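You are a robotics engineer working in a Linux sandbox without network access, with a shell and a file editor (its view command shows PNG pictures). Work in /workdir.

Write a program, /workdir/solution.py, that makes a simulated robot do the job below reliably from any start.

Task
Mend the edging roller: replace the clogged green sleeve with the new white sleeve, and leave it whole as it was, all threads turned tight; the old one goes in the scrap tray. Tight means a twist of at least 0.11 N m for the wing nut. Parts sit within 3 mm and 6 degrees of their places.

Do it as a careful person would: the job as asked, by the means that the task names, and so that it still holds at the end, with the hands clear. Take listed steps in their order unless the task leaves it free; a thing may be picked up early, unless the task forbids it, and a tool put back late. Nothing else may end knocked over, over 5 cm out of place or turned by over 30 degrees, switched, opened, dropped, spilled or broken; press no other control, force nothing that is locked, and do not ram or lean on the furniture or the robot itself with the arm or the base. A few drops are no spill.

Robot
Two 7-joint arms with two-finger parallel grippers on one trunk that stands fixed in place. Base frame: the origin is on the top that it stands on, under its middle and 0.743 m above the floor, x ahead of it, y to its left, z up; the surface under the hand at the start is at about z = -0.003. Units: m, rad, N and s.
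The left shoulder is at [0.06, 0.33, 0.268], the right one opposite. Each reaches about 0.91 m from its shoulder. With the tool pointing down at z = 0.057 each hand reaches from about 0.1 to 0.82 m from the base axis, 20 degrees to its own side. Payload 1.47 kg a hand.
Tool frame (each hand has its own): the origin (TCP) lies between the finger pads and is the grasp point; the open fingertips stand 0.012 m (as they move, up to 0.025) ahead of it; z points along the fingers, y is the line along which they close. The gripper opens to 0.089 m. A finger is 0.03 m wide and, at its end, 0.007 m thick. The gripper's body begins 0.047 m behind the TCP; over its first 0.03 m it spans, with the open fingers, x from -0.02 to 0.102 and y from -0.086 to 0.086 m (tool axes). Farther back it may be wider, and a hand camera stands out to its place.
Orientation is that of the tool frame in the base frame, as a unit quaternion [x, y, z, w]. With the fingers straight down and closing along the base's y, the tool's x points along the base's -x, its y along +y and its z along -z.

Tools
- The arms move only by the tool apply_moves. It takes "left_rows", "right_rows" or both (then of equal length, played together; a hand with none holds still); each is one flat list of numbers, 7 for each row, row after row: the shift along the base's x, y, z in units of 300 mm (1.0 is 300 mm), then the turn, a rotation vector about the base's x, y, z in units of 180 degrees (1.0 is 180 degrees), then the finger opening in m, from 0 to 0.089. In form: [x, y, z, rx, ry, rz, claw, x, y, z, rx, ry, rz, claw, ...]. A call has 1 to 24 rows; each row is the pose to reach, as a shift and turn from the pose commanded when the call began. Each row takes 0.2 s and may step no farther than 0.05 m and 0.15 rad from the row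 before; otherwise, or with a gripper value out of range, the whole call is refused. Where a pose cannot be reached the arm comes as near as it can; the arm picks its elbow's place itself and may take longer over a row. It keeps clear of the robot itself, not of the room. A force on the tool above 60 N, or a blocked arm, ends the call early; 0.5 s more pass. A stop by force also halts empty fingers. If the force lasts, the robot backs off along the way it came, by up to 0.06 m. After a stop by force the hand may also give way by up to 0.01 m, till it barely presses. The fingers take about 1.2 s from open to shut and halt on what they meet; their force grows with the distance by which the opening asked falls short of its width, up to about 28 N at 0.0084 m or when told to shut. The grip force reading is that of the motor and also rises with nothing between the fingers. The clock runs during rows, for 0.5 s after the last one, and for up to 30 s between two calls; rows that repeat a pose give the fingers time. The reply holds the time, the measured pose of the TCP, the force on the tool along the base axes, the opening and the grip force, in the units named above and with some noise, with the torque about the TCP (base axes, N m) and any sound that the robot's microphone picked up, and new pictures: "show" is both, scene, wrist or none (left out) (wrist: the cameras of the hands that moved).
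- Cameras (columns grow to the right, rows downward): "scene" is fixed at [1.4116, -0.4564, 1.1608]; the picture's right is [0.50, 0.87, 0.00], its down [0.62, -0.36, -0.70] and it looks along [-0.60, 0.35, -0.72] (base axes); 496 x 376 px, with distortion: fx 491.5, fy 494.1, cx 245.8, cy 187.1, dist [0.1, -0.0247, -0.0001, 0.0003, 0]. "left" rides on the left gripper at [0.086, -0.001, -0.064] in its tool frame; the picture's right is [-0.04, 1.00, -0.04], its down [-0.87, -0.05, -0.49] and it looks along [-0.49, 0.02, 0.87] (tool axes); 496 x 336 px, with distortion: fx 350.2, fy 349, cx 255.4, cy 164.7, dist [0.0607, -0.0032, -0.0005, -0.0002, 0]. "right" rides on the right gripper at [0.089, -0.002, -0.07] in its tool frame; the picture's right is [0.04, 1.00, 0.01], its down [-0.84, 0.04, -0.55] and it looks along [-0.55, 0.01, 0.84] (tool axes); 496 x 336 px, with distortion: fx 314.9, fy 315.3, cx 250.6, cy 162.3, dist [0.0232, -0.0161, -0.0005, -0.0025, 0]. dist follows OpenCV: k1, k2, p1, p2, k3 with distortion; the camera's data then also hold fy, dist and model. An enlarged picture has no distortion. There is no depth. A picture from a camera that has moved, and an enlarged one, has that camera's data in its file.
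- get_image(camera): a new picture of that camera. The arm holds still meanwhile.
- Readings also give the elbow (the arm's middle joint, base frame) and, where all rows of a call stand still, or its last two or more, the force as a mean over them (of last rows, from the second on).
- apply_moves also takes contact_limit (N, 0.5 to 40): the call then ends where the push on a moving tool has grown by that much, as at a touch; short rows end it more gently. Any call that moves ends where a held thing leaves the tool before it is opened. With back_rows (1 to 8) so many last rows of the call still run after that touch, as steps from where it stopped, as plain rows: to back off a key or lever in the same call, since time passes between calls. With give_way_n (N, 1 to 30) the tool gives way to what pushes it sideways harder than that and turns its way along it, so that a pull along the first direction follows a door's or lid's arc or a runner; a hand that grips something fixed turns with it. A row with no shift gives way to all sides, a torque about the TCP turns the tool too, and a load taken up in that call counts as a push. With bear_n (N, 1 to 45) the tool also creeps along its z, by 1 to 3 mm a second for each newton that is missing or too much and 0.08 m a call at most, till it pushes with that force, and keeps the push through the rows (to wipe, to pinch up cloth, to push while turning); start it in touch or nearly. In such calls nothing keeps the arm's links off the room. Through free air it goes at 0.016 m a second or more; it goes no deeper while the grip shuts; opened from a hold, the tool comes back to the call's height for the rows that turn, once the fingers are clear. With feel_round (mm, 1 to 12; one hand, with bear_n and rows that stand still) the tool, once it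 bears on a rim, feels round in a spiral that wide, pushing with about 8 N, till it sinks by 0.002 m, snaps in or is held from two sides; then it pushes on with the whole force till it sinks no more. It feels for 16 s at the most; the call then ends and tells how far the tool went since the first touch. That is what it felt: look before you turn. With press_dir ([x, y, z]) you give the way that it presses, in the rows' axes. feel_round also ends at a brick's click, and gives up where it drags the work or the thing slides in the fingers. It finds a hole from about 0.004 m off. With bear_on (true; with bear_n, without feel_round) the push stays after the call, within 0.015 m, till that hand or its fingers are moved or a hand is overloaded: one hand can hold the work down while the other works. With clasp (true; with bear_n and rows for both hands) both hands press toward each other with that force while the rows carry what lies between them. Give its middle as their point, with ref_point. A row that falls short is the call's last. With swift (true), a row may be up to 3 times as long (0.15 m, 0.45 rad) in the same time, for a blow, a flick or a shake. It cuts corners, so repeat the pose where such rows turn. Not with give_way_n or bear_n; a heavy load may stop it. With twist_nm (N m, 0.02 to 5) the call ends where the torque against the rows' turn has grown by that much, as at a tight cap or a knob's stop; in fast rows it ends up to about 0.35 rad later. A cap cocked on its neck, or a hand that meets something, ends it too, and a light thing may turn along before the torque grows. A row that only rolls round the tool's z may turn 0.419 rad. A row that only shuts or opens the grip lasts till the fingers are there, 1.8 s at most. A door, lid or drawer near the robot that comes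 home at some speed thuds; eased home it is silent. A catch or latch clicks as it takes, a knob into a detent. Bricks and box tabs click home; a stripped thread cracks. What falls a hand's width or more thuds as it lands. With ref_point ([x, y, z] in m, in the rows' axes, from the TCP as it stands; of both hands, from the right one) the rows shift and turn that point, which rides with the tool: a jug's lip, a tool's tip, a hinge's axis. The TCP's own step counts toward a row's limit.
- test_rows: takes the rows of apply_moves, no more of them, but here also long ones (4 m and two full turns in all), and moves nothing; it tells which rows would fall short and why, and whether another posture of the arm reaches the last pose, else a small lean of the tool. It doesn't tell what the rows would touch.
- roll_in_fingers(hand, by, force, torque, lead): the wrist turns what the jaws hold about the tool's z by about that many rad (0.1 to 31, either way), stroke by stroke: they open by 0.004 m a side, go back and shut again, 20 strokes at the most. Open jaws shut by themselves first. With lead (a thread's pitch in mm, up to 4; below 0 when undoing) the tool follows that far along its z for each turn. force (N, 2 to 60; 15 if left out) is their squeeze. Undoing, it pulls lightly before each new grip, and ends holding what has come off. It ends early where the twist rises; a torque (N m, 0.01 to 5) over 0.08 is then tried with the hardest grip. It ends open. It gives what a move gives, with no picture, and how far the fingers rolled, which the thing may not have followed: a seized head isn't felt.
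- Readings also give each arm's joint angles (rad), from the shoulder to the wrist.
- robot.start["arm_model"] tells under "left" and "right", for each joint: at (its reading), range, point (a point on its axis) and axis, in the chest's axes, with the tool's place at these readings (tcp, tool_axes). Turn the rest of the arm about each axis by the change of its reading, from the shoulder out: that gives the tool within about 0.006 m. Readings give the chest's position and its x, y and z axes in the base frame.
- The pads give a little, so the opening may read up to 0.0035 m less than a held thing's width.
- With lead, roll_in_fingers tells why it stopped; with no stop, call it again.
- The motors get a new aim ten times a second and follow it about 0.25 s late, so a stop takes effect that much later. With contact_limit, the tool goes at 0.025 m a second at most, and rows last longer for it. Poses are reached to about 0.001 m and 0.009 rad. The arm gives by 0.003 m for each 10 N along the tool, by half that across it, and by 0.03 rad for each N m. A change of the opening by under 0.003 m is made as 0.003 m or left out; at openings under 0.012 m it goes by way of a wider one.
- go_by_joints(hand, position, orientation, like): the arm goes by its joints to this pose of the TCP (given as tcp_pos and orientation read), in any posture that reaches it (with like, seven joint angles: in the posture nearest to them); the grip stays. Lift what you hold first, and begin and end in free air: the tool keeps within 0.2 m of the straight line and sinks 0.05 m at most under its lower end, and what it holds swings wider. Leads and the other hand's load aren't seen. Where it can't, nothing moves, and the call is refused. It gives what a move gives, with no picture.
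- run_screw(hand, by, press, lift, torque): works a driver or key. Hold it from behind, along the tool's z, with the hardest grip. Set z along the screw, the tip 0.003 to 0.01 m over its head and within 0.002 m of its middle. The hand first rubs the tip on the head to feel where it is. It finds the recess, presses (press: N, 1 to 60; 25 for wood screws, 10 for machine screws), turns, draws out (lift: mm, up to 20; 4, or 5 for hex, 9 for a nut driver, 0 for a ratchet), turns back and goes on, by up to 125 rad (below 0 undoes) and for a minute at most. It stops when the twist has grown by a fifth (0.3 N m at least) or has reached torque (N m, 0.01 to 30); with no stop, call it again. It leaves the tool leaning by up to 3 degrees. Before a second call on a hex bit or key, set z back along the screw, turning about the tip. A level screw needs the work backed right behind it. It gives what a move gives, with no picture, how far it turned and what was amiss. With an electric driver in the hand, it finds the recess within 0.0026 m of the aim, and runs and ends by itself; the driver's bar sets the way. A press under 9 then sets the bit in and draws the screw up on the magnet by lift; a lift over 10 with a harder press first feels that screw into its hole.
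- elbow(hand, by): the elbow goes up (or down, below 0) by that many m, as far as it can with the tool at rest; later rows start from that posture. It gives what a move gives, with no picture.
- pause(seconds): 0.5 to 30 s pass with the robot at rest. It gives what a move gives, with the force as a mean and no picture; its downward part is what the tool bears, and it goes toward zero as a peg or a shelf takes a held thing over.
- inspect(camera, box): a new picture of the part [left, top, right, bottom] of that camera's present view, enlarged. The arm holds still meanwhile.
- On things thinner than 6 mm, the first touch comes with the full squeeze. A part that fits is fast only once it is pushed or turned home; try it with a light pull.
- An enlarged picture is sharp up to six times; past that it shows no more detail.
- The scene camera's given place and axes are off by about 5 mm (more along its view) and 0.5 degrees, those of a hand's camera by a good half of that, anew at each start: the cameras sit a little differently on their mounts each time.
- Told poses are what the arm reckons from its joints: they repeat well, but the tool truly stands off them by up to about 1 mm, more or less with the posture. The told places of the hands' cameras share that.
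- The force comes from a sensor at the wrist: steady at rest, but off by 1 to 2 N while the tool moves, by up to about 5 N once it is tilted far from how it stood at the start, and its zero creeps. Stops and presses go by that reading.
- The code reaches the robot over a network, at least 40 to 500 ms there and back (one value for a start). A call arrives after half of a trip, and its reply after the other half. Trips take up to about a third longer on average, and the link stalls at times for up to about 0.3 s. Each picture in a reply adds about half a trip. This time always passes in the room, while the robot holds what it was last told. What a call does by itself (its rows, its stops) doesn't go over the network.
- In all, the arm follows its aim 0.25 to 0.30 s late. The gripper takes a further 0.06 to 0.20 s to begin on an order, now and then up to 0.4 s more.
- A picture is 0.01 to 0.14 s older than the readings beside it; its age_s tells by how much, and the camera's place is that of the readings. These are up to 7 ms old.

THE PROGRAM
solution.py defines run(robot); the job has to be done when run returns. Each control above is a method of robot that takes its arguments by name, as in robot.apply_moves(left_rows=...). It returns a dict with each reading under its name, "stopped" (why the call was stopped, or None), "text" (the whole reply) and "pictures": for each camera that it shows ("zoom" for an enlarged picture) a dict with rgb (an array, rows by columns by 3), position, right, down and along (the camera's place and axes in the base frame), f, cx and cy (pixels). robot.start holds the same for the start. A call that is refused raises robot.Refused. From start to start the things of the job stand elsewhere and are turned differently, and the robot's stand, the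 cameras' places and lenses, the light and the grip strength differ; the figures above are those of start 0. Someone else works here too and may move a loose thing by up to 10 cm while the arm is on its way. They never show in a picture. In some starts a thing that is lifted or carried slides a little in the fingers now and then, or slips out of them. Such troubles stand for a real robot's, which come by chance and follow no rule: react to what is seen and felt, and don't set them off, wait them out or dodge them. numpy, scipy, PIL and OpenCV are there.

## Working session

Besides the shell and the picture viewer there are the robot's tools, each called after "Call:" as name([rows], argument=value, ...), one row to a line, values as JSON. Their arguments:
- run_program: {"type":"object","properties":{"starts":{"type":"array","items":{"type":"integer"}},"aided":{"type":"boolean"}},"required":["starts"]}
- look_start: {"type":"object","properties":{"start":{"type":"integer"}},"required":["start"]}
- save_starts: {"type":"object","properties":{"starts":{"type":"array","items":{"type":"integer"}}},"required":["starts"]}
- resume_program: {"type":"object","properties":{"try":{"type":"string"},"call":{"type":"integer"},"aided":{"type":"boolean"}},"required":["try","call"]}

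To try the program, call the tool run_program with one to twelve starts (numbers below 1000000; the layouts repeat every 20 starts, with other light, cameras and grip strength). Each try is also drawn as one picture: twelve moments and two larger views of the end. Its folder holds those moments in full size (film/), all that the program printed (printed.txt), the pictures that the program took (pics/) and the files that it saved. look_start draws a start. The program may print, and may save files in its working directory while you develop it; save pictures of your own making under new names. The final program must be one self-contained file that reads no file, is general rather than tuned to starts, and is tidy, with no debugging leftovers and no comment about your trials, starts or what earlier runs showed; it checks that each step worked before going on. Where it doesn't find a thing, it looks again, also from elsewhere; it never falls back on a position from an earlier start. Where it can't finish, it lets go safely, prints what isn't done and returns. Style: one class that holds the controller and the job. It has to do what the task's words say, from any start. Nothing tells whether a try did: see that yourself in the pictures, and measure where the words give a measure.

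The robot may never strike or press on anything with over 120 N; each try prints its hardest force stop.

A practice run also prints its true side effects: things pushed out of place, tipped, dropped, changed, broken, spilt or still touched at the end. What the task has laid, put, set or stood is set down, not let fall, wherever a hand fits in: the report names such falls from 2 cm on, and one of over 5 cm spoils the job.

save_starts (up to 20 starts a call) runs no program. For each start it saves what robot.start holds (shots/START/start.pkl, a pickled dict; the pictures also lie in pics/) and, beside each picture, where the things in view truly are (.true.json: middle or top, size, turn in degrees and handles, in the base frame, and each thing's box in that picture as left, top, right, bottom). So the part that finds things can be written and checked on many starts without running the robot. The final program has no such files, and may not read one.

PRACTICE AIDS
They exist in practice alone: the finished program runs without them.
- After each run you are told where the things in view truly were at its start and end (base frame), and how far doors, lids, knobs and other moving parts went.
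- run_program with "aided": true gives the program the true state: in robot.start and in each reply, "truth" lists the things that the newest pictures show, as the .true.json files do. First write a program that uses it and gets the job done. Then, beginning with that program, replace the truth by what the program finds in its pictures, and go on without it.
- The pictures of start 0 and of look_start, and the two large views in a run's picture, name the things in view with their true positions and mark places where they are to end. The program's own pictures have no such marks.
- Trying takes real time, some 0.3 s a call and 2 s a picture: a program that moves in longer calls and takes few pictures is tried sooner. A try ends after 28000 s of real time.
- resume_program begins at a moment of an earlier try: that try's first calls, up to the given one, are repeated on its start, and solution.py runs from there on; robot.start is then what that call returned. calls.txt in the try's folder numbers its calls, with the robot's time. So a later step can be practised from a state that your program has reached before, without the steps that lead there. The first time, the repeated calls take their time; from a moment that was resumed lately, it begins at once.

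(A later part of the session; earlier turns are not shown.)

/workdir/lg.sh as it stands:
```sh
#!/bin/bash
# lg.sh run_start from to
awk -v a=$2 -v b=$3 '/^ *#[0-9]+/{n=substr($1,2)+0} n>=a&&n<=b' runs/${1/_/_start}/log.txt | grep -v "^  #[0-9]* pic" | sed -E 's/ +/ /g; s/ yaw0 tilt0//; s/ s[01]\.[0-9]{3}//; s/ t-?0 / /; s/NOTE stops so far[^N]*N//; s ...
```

Call:
run_program(starts=[141,142,144,150,151,152,133,134,135,137,138,139], aided=true)

```text
start 141: the program ran to its end; ended at 2176 s after 1792 calls; force stops 0; side effects: roller spacer on the floor; picture: runs/021_start141/film.png
truly, at the start (base frame, m): new white sleeve middle [0.388, 0.12, 0.05], turned 138.0 degrees; black end plug middle [0.527, -0.012, 0.134], turned -5.0 degrees; yellow edge guard middle [0.527, -0.012, 0.152], turned -5.0 degrees; brass spacer middle [0.527, -0.012, 0.162], turned -5.0 degrees; wing nut middle [0.527, -0.012, 0.177], turned -5.0 degrees; clogged green sleeve middle [0.527, -0.012, 0.088], turned -5.0 degrees; roller scrap top [0.856, -0.042, 0.005], turned -5.0 degrees; repair board middle [0.558, -0.015, -0.002], turned -5.0 degrees; clamped roller frame middle [0.625, -0.021, 0.09], turned -5.0 degrees
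truly, at the end (base frame, m): new white sleeve middle [0.388, 0.12, 0.05], turned 138.0 degrees; yellow edge guard middle [0.527, -0.012, 0.152], turned -5.0 degrees; brass spacer middle [-0.005, -0.348, -0.74], turned -31.0 degrees; wing nut middle [0.489, -0.11, 0.011], turned 93.0 degrees; clogged green sleeve middle [0.527, -0.012, 0.088], turned -5.0 degrees; roller scrap top [0.856, -0.042, 0.005], turned -5.0 degrees
inject ('spacer', 'park', 30.0)
#128 the spacer slipped out of the fingers
#252 the spacer is nowhere to be seen
#381 the spacer is nowhere to be seen
#508 the spacer is nowhere to be seen
#641 the spacer is nowhere to be seen
#769 the spacer is nowhere to be seen
#897 the spacer is nowhere to be seen
#1026 the spacer is nowhere to be seen
#1153 the spacer is nowhere to be seen
#1281 the spacer is nowhere to be seen
#1409 the spacer is nowhere to be seen
#1538 the spacer is nowhere to be seen
#1662 the spacer is nowhere to be seen
#1791 the spacer is nowhere to be seen
Stopped, as the spacer is nowhere to be seen. Not done: scrap the old sleeve, fit the new sleeve, fit the plug, fit the guard, fit the spacer, fit the nut, tighten and check the nut.
calls 1792 pics 1513 real 4794 cpu 1245

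start 142: the program ran to its end; ended at 944 s after 558 calls; force stops 0; side effects: none; picture: runs/021_start142/film.png
truly, at the start (base frame, m): new white sleeve middle [0.273, 0.141, 0.055], turned 131.0 degrees; black end plug middle [0.381, 0.025, 0.14], turned 5.0 degrees; yellow edge guard middle [0.381, 0.025, 0.157], turned 5.0 degrees; brass spacer middle [0.381, 0.025, 0.168], turned 5.0 degrees; wing nut middle [0.381, 0.025, 0.183], turned 5.0 degrees; clogged green sleeve middle [0.381, 0.025, 0.093], turned 5.0 degrees; roller scrap top [0.706, 0.056, 0.01], turned 5.0 degrees; clamped roller frame middle [0.48, 0.035, 0.095], turned 5.0 degrees; repair board middle [0.415, 0.029, 0.003], turned 5.0 degrees
truly, at the end (base frame, m): new white sleeve middle [0.382, 0.027, 0.093], turned -89.0 degrees; black end plug middle [0.382, 0.027, 0.14], turned 103.0 degrees; yellow edge guard middle [0.382, 0.027, 0.157], turned -5.0 degrees; brass spacer middle [0.382, 0.027, 0.168], turned -29.0 degrees; wing nut middle [0.381, 0.027, 0.183], turned 143.0 degrees; clogged green sleeve middle [0.694, 0.039, 0.059], turned -11.0 degrees; roller scrap top [0.706, 0.057, 0.01], turned 5.0 degrees; clamped roller frame middle [0.48, 0.036, 0.095], turned 5.0 degrees; repair board middle [0.415, 0.029, 0.003], turned 5.0 degrees
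inject ('new sleeve', 'mid', 20.0)
#298 the new sleeve slipped out of the fingers
calls 558 pics 165 real 2790 cpu 51

start 144: the program ran to its end; ended at 565 s after 293 calls; force stops 0; side effects: roller old was dropped, not set down; picture: runs/021_start144/film.png
truly, at the start (base frame, m): new white sleeve middle [0.38, 0.166, 0.052], turned -70.0 degrees; black end plug middle [0.45, 0.044, 0.131], turned 1.0 degrees; yellow edge guard middle [0.45, 0.044, 0.147], turned 1.0 degrees; brass spacer middle [0.45, 0.044, 0.157], turned 1.0 degrees; wing nut middle [0.45, 0.044, 0.173], turned 50.0 degrees; clogged green sleeve middle [0.45, 0.044, 0.087], turned 1.0 degrees; roller scrap top [0.767, 0.05, 0.009], turned 1.0 degrees; repair board middle [0.478, 0.044, 0.002], turned 1.0 degrees; clamped roller frame middle [0.543, 0.045, 0.089], turned 1.0 degrees
truly, at the end (base frame, m): new white sleeve middle [0.38, 0.166, 0.052], turned -70.0 degrees; grey inner hub middle [0.45, 0.044, 0.045], turned 1.0 degrees; black end plug middle [0.232, -0.06, 0.016], turned -91.0 degrees; yellow edge guard middle [0.302, -0.059, 0.011], turned -48.0 degrees; brass spacer middle [0.362, -0.058, 0.009], turned -42.0 degrees; wing nut middle [0.422, -0.057, 0.015], turned 91.0 degrees; clogged green sleeve middle [0.753, -0.075, 0.03], turned 74.0 degrees; roller scrap top [0.767, 0.05, 0.009], turned 1.0 degrees; clamped roller frame middle [0.543, 0.045, 0.089], turned 1.0 degrees; scrap tray middle [0.767, 0.05, 0.02], turned 1.0 degrees; repair board middle [0.478, 0.044, 0.002], turned 1.0 degrees; leaflet middle [0.842, 0.342, 0.132], turned 1.0 degrees
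inject ('old sleeve', 'tray', 0.0)
#180 the old sleeve slipped out of the fingers
#259 the left hand cannot reach its place
#260 the left hand cannot reach its place
#261 the left hand cannot reach its place
#262 the left hand cannot reach its place
#263 the left hand cannot reach its place
#264 the left hand cannot reach its place
#286 the left hand cannot reach its place
#287 the left hand cannot reach its place
#288 the left hand cannot reach its place
#289 the left hand cannot reach its place
#290 the left hand cannot reach its place
#291 the left hand cannot reach its place
Stopped, as the left hand cannot reach its place. Not done: scrap the old sleeve, fit the new sleeve, fit the plug, fit the guard, fit the spacer, fit the nut, tighten and check the nut.
calls 291 pics 92 real 1542 cpu 34

start 150: the program ran to its end; ended at 857 s after 419 calls; force stops 0; side effects: roller sleeve was dropped, not set down; picture: runs/021_start150/film.png
truly, at the start (base frame, m): new white sleeve middle [0.292, 0.072, 0.049], turned -44.0 degrees; yellow edge guard middle [0.4, 0.025, 0.154], turned 5.0 degrees; brass spacer middle [0.4, 0.025, 0.165], turned 5.0 degrees; wing nut middle [0.4, 0.025, 0.183], turned 169.0 degrees; clogged green sleeve middle [0.4, 0.025, 0.088], turned 5.0 degrees; roller scrap top [0.733, 0.052, 0.002], turned 5.0 degrees; clamped roller frame middle [0.502, 0.033, 0.09], turned 5.0 degrees; repair board middle [0.435, 0.028, -0.005], turned 5.0 degrees
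truly, at the end (base frame, m): new white sleeve middle [0.4, 0.024, 0.088], turned -44.0 degrees; yellow edge guard middle [0.4, 0.024, 0.154], turned -47.0 degrees; brass spacer middle [0.4, 0.024, 0.165], turned -37.0 degrees; wing nut middle [0.4, 0.024, 0.181], turned 90.0 degrees; clogged green sleeve middle [0.724, 0.036, 0.053], turned -12.0 degrees; roller scrap top [0.733, 0.052, 0.002], turned 5.0 degrees; clamped roller frame middle [0.502, 0.033, 0.09], turned 5.0 degrees; repair board middle [0.435, 0.027, -0.005], turned 5.0 degrees
#158 the plug slipped out of the fingers
inject ('new sleeve', 'bring', 0.0)
#221 the new sleeve slipped out of the fingers
calls 419 pics 86 real 2858 cpu 25

start 151: the program ran to its end; ended at 648 s after 409 calls; force stops 6, the hardest at 91 N; side effects: none; picture: runs/021_start151/film.png
truly, at the start (base frame, m): new white sleeve middle [0.351, 0.087, 0.051], turned 164.0 degrees; yellow edge guard middle [0.426, -0.016, 0.156], turned -7.0 degrees; brass spacer middle [0.426, -0.016, 0.166], turned -7.0 degrees; wing nut middle [0.426, -0.016, 0.182], turned -7.0 degrees; clogged green sleeve middle [0.426, -0.016, 0.089], turned -7.0 degrees; roller scrap top [0.762, -0.055, 0.004], turned -7.0 degrees; repair board middle [0.459, -0.02, -0.003], turned -7.0 degrees; clamped roller frame middle [0.527, -0.028, 0.092], turned -7.0 degrees
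truly, at the end (base frame, m): new white sleeve middle [0.425, -0.017, 0.089], turned 164.0 degrees; black end plug middle [0.364, -0.254, 0.006], turned -56.0 degrees; yellow edge guard middle [0.255, -0.098, 0.006], turned -55.0 degrees; brass spacer middle [0.315, -0.105, 0.004], turned 123.0 degrees; wing nut middle [0.365, -0.11, 0.01], turned 84.0 degrees; clogged green sleeve middle [0.757, -0.072, 0.055], turned -26.0 degrees; roller scrap top [0.762, -0.055, 0.004], turned -7.0 degrees
inject ('plug', 'park', 15.0)
#172 the plug slipped out of the fingers
#341 the left hand was stopped on its way
#348 the left hand was stopped on its way
#350 the left hand was stopped on its way
#352 the left hand was stopped on its way
#354 the left hand was stopped on its way
#361 the left hand cannot reach its place
#367 the left hand cannot reach its place
#368 the left hand was stopped on its way
#374 the left hand cannot reach its place
#380 the left hand cannot reach its place
#386 the left hand cannot reach its place
#392 the left hand cannot reach its place
#398 the left hand cannot reach its place
Stopped, as the left hand cannot reach its place. Not done: fit the plug, fit the guard, fit the spacer, fit the nut, tighten and check the nut.
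calls 399 pics 152 real 1662 cpu 28

start 152: the program ran to its end; ended at 4424 s after 2031 calls; force stops 0; side effects: none; picture: runs/021_start152/film.png
truly, at the start (base frame, m): new white sleeve middle [0.401, 0.137, 0.044], turned 166.0 degrees; grey inner hub middle [0.432, 0.03, 0.037], turned 3.0 degrees; black end plug middle [0.432, 0.03, 0.123], turned 3.0 degrees; yellow edge guard middle [0.432, 0.03, 0.139], turned 3.0 degrees; brass spacer middle [0.432, 0.03, 0.149], turned 3.0 degrees; wing nut middle [0.432, 0.03, 0.164], turned 3.0 degrees; clogged green sleeve middle [0.432, 0.03, 0.079], turned 3.0 degrees; roller scrap top [0.757, 0.046, 0.001], turned 3.0 degrees; repair board middle [0.458, 0.032, -0.005], turned 3.0 degrees; clamped roller frame middle [0.525, 0.035, 0.081], turned 3.0 degrees
truly, at the end (base frame, m): new white sleeve middle [0.401, 0.137, 0.044], turned 166.0 degrees; grey inner hub middle [0.432, 0.03, 0.037], turned 3.0 degrees; black end plug middle [0.432, 0.03, 0.123], turned 3.0 degrees; yellow edge guard middle [0.432, 0.031, 0.139], turned 3.0 degrees; brass spacer middle [0.432, 0.031, 0.149], turned 3.0 degrees; wing nut middle [0.407, -0.185, 0.001], turned -92.0 degrees; clogged green sleeve middle [0.432, 0.03, 0.079], turned 3.0 degrees; roller scrap top [0.757, 0.046, 0.001], turned 3.0 degrees; repair board middle [0.458, 0.032, -0.005], turned 3.0 degrees; clamped roller frame middle [0.525, 0.035, 0.081], turned 3.0 degrees
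inject ('nut', 'park', 10.0)
#90 the nut slipped out of the fingers
#228 the nut is nowhere to be seen
#389 the nut is nowhere to be seen
#529 the nut is nowhere to be seen
#670 the nut is nowhere to be seen
#817 the nut is nowhere to be seen
#963 the nut is nowhere to be seen
#1112 the nut is nowhere to be seen
#1246 the nut is nowhere to be seen
#1408 the nut is nowhere to be seen
#1555 the nut is nowhere to be seen
#1709 the nut is nowhere to be seen
#1865 the nut is nowhere to be seen
#2030 the nut is nowhere to be seen
Stopped, as the nut is nowhere to be seen. Not done: scrap the old sleeve, fit the new sleeve, fit the plug, fit the guard, fit the spacer, fit the nut, tighten and check the nut.
calls 2031 pics 1691 real 8911 cpu 3214

start 133: the program ran to its end; ended at 795 s after 385 calls; force stops 0; side effects: none; picture: runs/021_start133/film.png
truly, at the start (base frame, m): new white sleeve middle [0.333, 0.147, 0.052], turned 118.0 degrees; yellow edge guard middle [0.418, 0.051, 0.16], turned 5.0 degrees; brass spacer middle [0.418, 0.051, 0.171], turned 5.0 degrees; wing nut middle [0.418, 0.051, 0.188], turned 5.0 degrees; clogged green sleeve middle [0.418, 0.051, 0.092], turned 5.0 degrees; roller scrap top [0.75, 0.082, 0.004], turned 5.0 degrees
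truly, at the end (base frame, m): new white sleeve middle [0.418, 0.051, 0.092], turned 118.0 degrees; yellow edge guard middle [0.418, 0.051, 0.16], turned -16.0 degrees; brass spacer middle [0.418, 0.051, 0.171], turned -40.0 degrees; wing nut middle [0.418, 0.051, 0.188], turned 48.0 degrees; clogged green sleeve middle [0.744, 0.064, 0.056], turned -10.0 degrees; roller scrap top [0.75, 0.082, 0.004], turned 5.0 degrees; repair board middle [0.458, 0.054, -0.004], turned 5.0 degrees; clamped roller frame middle [0.523, 0.061, 0.094], turned 5.0 degrees
calls 385 pics 68 real 2612 cpu 23

start 134: the program ran to its end; ended at 815 s after 383 calls; force stops 0; side effects: none; picture: runs/021_start134/film.png
truly, at the start (base frame, m): new white sleeve middle [0.447, 0.06, 0.043], turned -3.0 degrees; black end plug middle [0.485, -0.039, 0.124], turned -4.0 degrees; yellow edge guard middle [0.485, -0.039, 0.141], turned -4.0 degrees; brass spacer middle [0.485, -0.039, 0.151], turned -4.0 degrees; wing nut middle [0.485, -0.039, 0.165], turned -4.0 degrees; clogged green sleeve middle [0.485, -0.039, 0.079], turned -4.0 degrees; roller scrap top [0.811, -0.059, 0.0], turned -4.0 degrees; repair board middle [0.513, -0.041, -0.007], turned -4.0 degrees; clamped roller frame middle [0.58, -0.045, 0.081], turned -4.0 degrees
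truly, at the end (base frame, m): new white sleeve middle [0.486, -0.04, 0.079], turned -3.0 degrees; black end plug middle [0.486, -0.04, 0.124], turned -90.0 degrees; yellow edge guard middle [0.486, -0.04, 0.14], turned -29.0 degrees; brass spacer middle [0.486, -0.04, 0.15], turned -45.0 degrees; wing nut middle [0.486, -0.04, 0.165], turned 83.0 degrees; clogged green sleeve middle [0.8, -0.076, 0.047], turned -18.0 degrees; roller scrap top [0.811, -0.059, 0.0], turned -4.0 degrees
calls 383 pics 78 real 2590 cpu 27

start 135: the program ran to its end; ended at 805 s after 379 calls; force stops 0; side effects: none; picture: runs/021_start135/film.png
truly, at the start (base frame, m): new white sleeve middle [0.291, 0.069, 0.045], turned 41.0 degrees; grey inner hub middle [0.426, 0.027, 0.039], turned 0.0 degrees; black end plug middle [0.426, 0.027, 0.127], turned 0.0 degrees; yellow edge guard middle [0.426, 0.027, 0.144], turned 0.0 degrees; brass spacer middle [0.426, 0.027, 0.154], turned 0.0 degrees; wing nut middle [0.426, 0.027, 0.17], turned 17.0 degrees; clogged green sleeve middle [0.426, 0.027, 0.082], turned 0.0 degrees; roller scrap top [0.761, 0.03, 0.001], turned 0.0 degrees; repair board middle [0.452, 0.027, -0.006], turned 0.0 degrees; clamped roller frame middle [0.522, 0.028, 0.084], turned 0.0 degrees
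truly, at the end (base frame, m): new white sleeve middle [0.425, 0.027, 0.081], turned 42.0 degrees; black end plug middle [0.425, 0.027, 0.127], turned -92.0 degrees; yellow edge guard middle [0.426, 0.028, 0.144], turned -83.0 degrees; brass spacer middle [0.426, 0.027, 0.154], turned -43.0 degrees; wing nut middle [0.426, 0.027, 0.169], turned 157.0 degrees; clogged green sleeve middle [0.751, 0.009, 0.049], turned -17.0 degrees; roller scrap top [0.761, 0.03, 0.001], turned 0.0 degrees; repair board middle [0.453, 0.027, -0.006], turned 0.0 degrees
calls 379 pics 75 real 2546 cpu 26

start 137: the program ran to its end; ended at 851 s after 456 calls; force stops 0; side effects: none; picture: runs/021_start137/film.png
truly, at the start (base frame, m): new white sleeve middle [0.406, 0.145, 0.056], turned -35.0 degrees; yellow edge guard middle [0.424, 0.044, 0.162], turned 3.0 degrees; brass spacer middle [0.424, 0.044, 0.173], turned 3.0 degrees; wing nut middle [0.424, 0.044, 0.189], turned 3.0 degrees; clogged green sleeve middle [0.424, 0.044, 0.095], turned 3.0 degrees; roller scrap top [0.751, 0.062, 0.009], turned 3.0 degrees; repair board middle [0.461, 0.046, 0.002], turned 3.0 degrees; clamped roller frame middle [0.526, 0.049, 0.097], turned 3.0 degrees
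truly, at the end (base frame, m): new white sleeve middle [0.424, 0.044, 0.095], turned -30.0 degrees; yellow edge guard middle [0.424, 0.044, 0.162], turned -37.0 degrees; brass spacer middle [0.348, 0.035, 0.01], turned -42.0 degrees; wing nut middle [0.379, -0.058, 0.016], turned 88.0 degrees; clogged green sleeve middle [0.735, 0.041, 0.06], turned -13.0 degrees; roller scrap top [0.751, 0.062, 0.009], turned 3.0 degrees; repair board middle [0.461, 0.046, 0.002], turned 3.0 degrees; clamped roller frame middle [0.526, 0.049, 0.097], turned 3.0 degrees
#265 the spacer has been moved
#289 the fingers met something on the way to the spacer
#302 the fingers met something on the way to the spacer
#315 the fingers met something on the way to the spacer
#331 the fingers met something on the way to the spacer
#344 the fingers met something on the way to the spacer
#357 the fingers met something on the way to the spacer
#370 the fingers met something on the way to the spacer
#386 the fingers met something on the way to the spacer
#399 the fingers met something on the way to the spacer
#412 the fingers met something on the way to the spacer
#428 the fingers met something on the way to the spacer
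#441 the fingers met something on the way to the spacer
#454 the fingers met something on the way to the spacer
Stopped, as the fingers met something on the way to the spacer. Not done: fit the spacer, fit the nut, tighten and check the nut.
calls 456 pics 121 real 2030 cpu 31

start 138: the program ran to its end; ended at 684 s after 370 calls; force stops 0; side effects: none; picture: runs/021_start138/film.png
truly, at the start (base frame, m): new white sleeve middle [0.359, 0.126, 0.045], turned 36.0 degrees; yellow edge guard middle [0.432, 0.011, 0.141], turned -1.0 degrees; brass spacer middle [0.432, 0.011, 0.151], turned -1.0 degrees; wing nut middle [0.432, 0.011, 0.166], turned -1.0 degrees; clogged green sleeve middle [0.432, 0.011, 0.08], turned -1.0 degrees; roller scrap top [0.758, 0.003, 0.001], turned -1.0 degrees; repair board middle [0.459, 0.01, -0.005], turned -1.0 degrees; clamped roller frame middle [0.526, 0.008, 0.082], turned -1.0 degrees
truly, at the end (base frame, m): new white sleeve middle [0.432, 0.01, 0.08], turned 36.0 degrees; yellow edge guard middle [0.432, 0.01, 0.141], turned -50.0 degrees; brass spacer middle [0.432, 0.01, 0.151], turned -42.0 degrees; wing nut middle [0.432, 0.01, 0.166], turned 128.0 degrees; clogged green sleeve middle [0.748, -0.016, 0.048], turned -19.0 degrees; roller scrap top [0.758, 0.002, 0.001], turned -1.0 degrees
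calls 370 pics 68 real 2153 cpu 22

start 139: the program ran to its end; ended at 810 s after 405 calls; force stops 0; side effects: none; picture: runs/021_start139/film.png
truly, at the start (base frame, m): new white sleeve middle [0.238, 0.141, 0.057], turned 142.0 degrees; yellow edge guard middle [0.411, 0.057, 0.164], turned 6.0 degrees; brass spacer middle [0.411, 0.057, 0.175], turned 6.0 degrees; wing nut middle [0.411, 0.057, 0.192], turned -75.0 degrees; clogged green sleeve middle [0.411, 0.057, 0.096], turned 6.0 degrees; roller scrap top [0.747, 0.094, 0.009], turned 6.0 degrees; repair board middle [0.447, 0.061, 0.002], turned 6.0 degrees; clamped roller frame middle [0.514, 0.068, 0.098], turned 6.0 degrees
truly, at the end (base frame, m): new white sleeve middle [0.41, 0.056, 0.096], turned 142.0 degrees; yellow edge guard middle [0.41, 0.057, 0.163], turned -20.0 degrees; brass spacer middle [0.41, 0.057, 0.174], turned -40.0 degrees; wing nut middle [0.411, 0.056, 0.191], turned 134.0 degrees; clogged green sleeve middle [0.736, 0.077, 0.061], turned -10.0 degrees; roller scrap top [0.747, 0.094, 0.009], turned 6.0 degrees; repair board middle [0.447, 0.061, 0.002], turned 6.0 degrees; clamped roller frame middle [0.514, 0.068, 0.098], turned 6.0 degrees
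calls 405 pics 74 real 3100 cpu 27
```

```bash
cd /workdir
./lg.sh 021_137 283 291 150 | grep -v "swing"; grep "TRUE spacer" runs/021_start137/log.txt | tail -4; echo; ./lg.sh 021_151 330 362 170 | grep -v "> free_left"; echo; grep "TRUE nut" runs/021_start152/log.txt | tail -2; ./lg.sh 021_152 90 228 150 | grep "= " | grep -v "> None" | head -20
```

```text
 = sight (spacer [348.4 37.2 16.2]x1) -> at[348.6 37.4 11.6] yaw-3 tilt0 q0.86 sc0.69 0.65
 = examine (spacer at[347.8 36.5 5.4] yaw1 tilt0 q0.68 sc0.55) -> at[347.5 36.3 6.2] yaw-4 tilt0 q0.79 s1.025 
> is_other_sleeve (spacer at[347.5 36.3 6.2] yaw-4 tilt0 q0.79)
 #285 565s L [347.2 36.7 249.7] az-170 F [ 0.1 -0.4 0.1] Tz 0.01 gap 42.9 
 #286 567s L [347.2 36.3 81.1] az-170 F [ 0. -0.2 0.3] Tz 0.0 gap 42.9 
 = sight (spacer [347.5 36.3 10. ]x1 0.012 0.7) -> at[347.8 35.8 5.4] yaw-4 tilt0 q0.75 sc0.64 0.62
 #288 569s L [352.3 32.5 74.3] az-169 t-2 F [-3.8 4.4 22.4] Tz 0.4 gap 42.9 
 TRUE guard [423. 44. 155.] yaw -47.0 tilt 3
 #289 570s L [353.4 31.9 73.9] az-169 t-3 F [-0.9 0. 1.6] Tz 0.01 gap 42.9 STOP
FAIL #289 pick_up the fingers met something on the way to the spacer
> free_left_hand ()
 #290 572s L [353.2 32.7 154. ] az-169 t-3 F [ 0. -0.3 -0.1] Tz 0.01 gap 42.9 
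 TRUE guard [424. 45. 156.] yaw -48.0 tilt 0
 #291 575s L [355.4 266.6 349.6] az-156 t-3 F [ 0.1 -0.4 0. ] Tz 0.01 gap 42.9 
> put_on (spacer)
> check_stack ()
      TRUE spacer [328. -61.  19.] yaw -42.0 tilt 0
      TRUE spacer [328. -61.   5.] yaw -42.0 tilt 0
      TRUE spacer [339. -11.   5.] yaw -44.0 tilt 0
      TRUE spacer [348.  35.   5.] yaw -42.0 tilt 0

 #330 503s L [424.2 -16.2 310.6] az-123 F [ 0.1 -0.2 -0.3] Tz -0.01 gap 54.4 
 TRUE new sleeve [424. -17. 207.] yaw 164.0 tilt 0
 #331 504s L [424.2 -16.1 302.4] az-123 F [-0.4 0. -0.5] Tz -0.01 gap 54.4 
 TRUE new sleeve [424. -17. 199.] yaw 164.0 tilt 0
 #332 509s L [424.1 -16.3 247. ] az-123 F [ 0.2 -0.1 -0.4] Tz -0.01 gap 54.4 
 TRUE new sleeve [424. -17. 144.] yaw 164.0 tilt 0
 #333 514s L [424. -16.5 191.7] az-123 F [ 0.2 -0.2 -0.3] Tz -0.01 gap 54.4 
 TRUE new sleeve [424. -17. 88.] yaw 164.0 tilt 0
 #334 519s L [424.6 -16. 141.9] az-123 F [-0.3 0.1 0.4] Tz -0.01 gap 54.4 STOP
 TRUE new sleeve [425. -17. 38.] yaw 164.0 tilt 0
 #335 520s L [424.6 -16.1 141.9] az-123 F [-0.1 -0.2 -0.1] Tz -0.01 gap 74.4 
 #336 522s L [424.4 -15.8 168. ] az-123 F [-0.1 -0.4 -0.5] Tz -0.01 gap 74.4 
> put_on (plug)
> check_stack ()
 #337 524s L [423.9 -15.8 242.3] az-133 F [-0.3 0.1 -0.1] Tz -0.02 gap 70.4 
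 #339 527s L [424.6 -16.1 242.1] az47 F [ 0.3 -0.5 -0.1] Tz -0.02 gap 70.4 
 refine new sleeve at[424.6 -16.4 -0.8] q0.75 0.61
> slip_on (plug)
> bring (plug)
> pick_up (plug)
> find (plug)
 #341 531s L [ 386.7 -238.8 238.7] az-113 t-1 F [ 0.2 -1.9 -2.5] Tz -0.04 gap 88.8 STOP  : the force on the tool passed its limit at 73 N (the readings are from after the
FAIL #341 find the left hand was stopped on its way
> swing (left [ 386.7 -238.8 288.7] -1.966 -0.009959 (0.833 0.888 0.499 0.744 -0.328 1.644))
> swing (left [ 386.7 -238.8 288.7] -1.966 -0.009959 None)
 #342 532s L [ 391.7 -238.6 239.6] az-113 t-1 F [ 5. -4.1 -0.1] Tz 0.66 gap 88.8 
 #343 537s L [352. 269.3 350.6] az-114 F [ 0.3 -0.1 -0.2] Tz -0.02 gap 88.8 
> put_on (plug)
> check_stack ()
 #344 539s L [425.4 -17.7 243.6] az-135 F [-0.1 -0.2 -0.4] Tz -0.02 gap 70.0 
 #346 542s L [424.8 -16.3 243. ] az46 F [-0.2 0. -0.3] Tz -0.01 gap 70.0 
 refine new sleeve at[424.6 -16.3 -1.1] q0.77 0.57
> slip_on (plug)
> bring (plug)
> pick_up (plug)
> find (plug)
 #348 547s L [ 376.3 -242.6 237.5] az-127 t-2 F [-1.6 -1.3 -1.1] Tz -0.02 gap 88.8 STOP NOTE the left wrist leant on something, up to 46 N stops so far: 2, the hardest at
FAIL #348 find the left hand was stopped on its way
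> swing (left [ 376.3 -242.6 287.5] -2.217 -0.04285 (0.792 0.918 0.707 0.759 -0.541 1.672))
> swing (left [ 376.3 -242.6 287.5] -2.217 -0.04285 None)
 #349 548s L [ 378.9 -245.3 234.8] az-128 t-2 F [ 3.3 -4.9 -1. ] Tz 0.5 gap 88.8 
 #350 549s L [ 373.2 -206.7 262.8] az-120 t-10 F [4.3 1. 4.9] Tz 0.05 gap 88.8 STOP NOTE the left wrist leant on something, up to 11 N stops so far: 3, the hardest at 91 
FAIL #350 free_left_hand the left hand was stopped on its way
> swing (left [ 373.2 -206.7 312.8] -2.084 -0.1773 (0.805 0.826 0.654 0.82 -0.553 1.772))
> swing (left [ 373.2 -206.7 312.8] -2.084 -0.1773 None)
 #351 551s L [ 366.4 -212.9 255.1] az-122 t-9 F [ 3.9 -4.7 -0.5] Tz 0.55 gap 88.8 
 #352 552s L [ 349.9 -169.6 280. ] az-115 t-21 F [12.6 -0.9 1.7] Tz 1.37 gap 88.8 STOP NOTE the left wrist leant on something, up to 21 N stops so far: 4, the hardest at 
FAIL #352 free_left_hand the left hand was stopped on its way
> swing (left [ 349.9 -169.6 330. ] -1.962 -0.3736 (0.895 0.813 0.592 0.768 -0.593 1.991))
> swing (left [ 349.9 -169.6 330. ] -1.962 -0.3736 None)
 #353 554s L [ 353.1 -179.2 277.5] az-117 t-18 F [ 3.6 -2.9 -0.4] Tz 0.5 gap 88.8 NOTE the left wrist leant on something, up to 9 N
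 #354 555s L [ 359.6 -146.3 312.3] az-112 t-25 F [ 5. -0.4 -2.9] Tz 0.25 gap 88.8 STOP NOTE the left wrist leant on something, up to 20 N stops so far: 5, the hardest at 
FAIL #354 free_left_hand the left hand was stopped on its way
> swing (left [ 359.6 -146.3 362.3] -1.952 -0.4295 (0.862 0.724 0.618 0.846 -0.66 2.011))
> swing (left [ 359.6 -146.3 362.3] -1.952 -0.4295 None)
 #355 557s L [ 349.3 -154.3 308.3] az-114 t-26 F [ 1.5 -0.8 -0.5] Tz 0.18 gap 88.8 
 #356 560s L [339.2 261. 346. ] az-114 t-1 F [-0.2 -0.3 -0.4] Tz -0.02 gap 88.8 NOTE the left wrist leant on something, up to 18 N
> put_on (plug)
> check_stack ()
 #357 563s L [424.4 -17.1 242.8] az-136 t-1 F [-0.2 0.4 -0.4] Tz -0.03 gap 70.0 
 #359 566s L [424. -16.2 242.3] az44 t-1 F [-0.1 0. -0.4] Tz -0.02 gap 70.0 
 refine new sleeve at[424.6 -16.2 -0.9] q0.54 0.59
> slip_on (plug)
> bring (plug)
> pick_up (plug)
> find (plug)
 #361 568s L [ 372.1 -215.5 241.7] az44 t-1 F [-0.2 -0.3 -0.5] Tz -0.02 gap 88.8 NOTE left hand out of reach, approached as far as the arm can: row 6 (row 6: the arm woul
FAIL #361 find the left hand cannot reach its place
 #362 572s L [350.1 270.9 350.5] az44 F [-0.1 -0.3 -0.3] Tz -0.03 gap 88.8 
> put_on (plug)
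> check_stack ()

      TRUE nut [408. -76. 186.] yaw 90.0 tilt 10
      TRUE nut [ 407. -185.   -8.] yaw -92.0 tilt 180
 = sight (nut [ 407.7 -151.2 2.8]x135 0.04 0.7 left) -> at[ 408.8 -185.5 7.6] yaw-41 tilt120 q0.38 sc0.17 0.19
 = sight (nut [ 407.7 -151.2 2.8]x135 0.04 0.7 left) -> at[ 408.6 -185.8 -2.5] yaw90 tilt0 q0.42 sc0.25 0.25
 = sight (nut [567.7 8.8 2.8]x135 0.04 0.7 left) -> at[587.2 7.2 -2.5] yaw145 tilt0 q0.41 sc0.19 0.23
 = sight (nut [647.7 88.8 2.8]x135 0.04 0.7 left) -> at[655.9 91.5 -2.5] yaw160 tilt0 q0.25 sc0.16 0.19
 = sight (nut [647.7 168.8 2.8]x135 0.04 0.7 left) -> at[610. 197.3 7.6] yaw156 tilt120 q0.23 sc0.16 0.18
 = sight (nut [407.7 8.8 2.8]x135 0.04 0.7 left) -> at[391.5 27.1 -2.5] yaw119 tilt0 q0.33 sc0.18 0.18
 = sight (nut [407.7 88.8 2.8]x135 0.04 0.7 left) -> at[371.3 131.4 7.6] yaw50 tilt120 q0.31 sc0.22 0.22
 = sight (nut [567.7 88.8 2.8]x135 0.04 0.7 left) -> at[586.6 62.3 7.6] yaw10 tilt120 q0.28 sc0.18 0.23
 = sight (nut [407.7 168.8 2.8]x135 0.04 0.7 left) -> at[369. 135.8 7.6] yaw51 tilt120 q0.38 sc0.22 0.25
 = sight (nut [ 407.7 -151.2 2.8]x135 0.04 0.7 left) -> at[ 408.7 -185.5 7.6] yaw-40 tilt120 q0.34 sc0.16 0.19
 = sight (nut [ 407.7 -151.2 2.8]x135 0.04 0.7 left) -> at[ 408.4 -185.8 -2.5] yaw90 tilt0 q0.44 sc0.24 0.23
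 = sight (nut [ 407.7 -231.2 2.8]x135 0.04 0.7 left) -> at[ 408.3 -186.6 7.6] yaw-7 tilt120 q0.43 sc0.21 0.29
```

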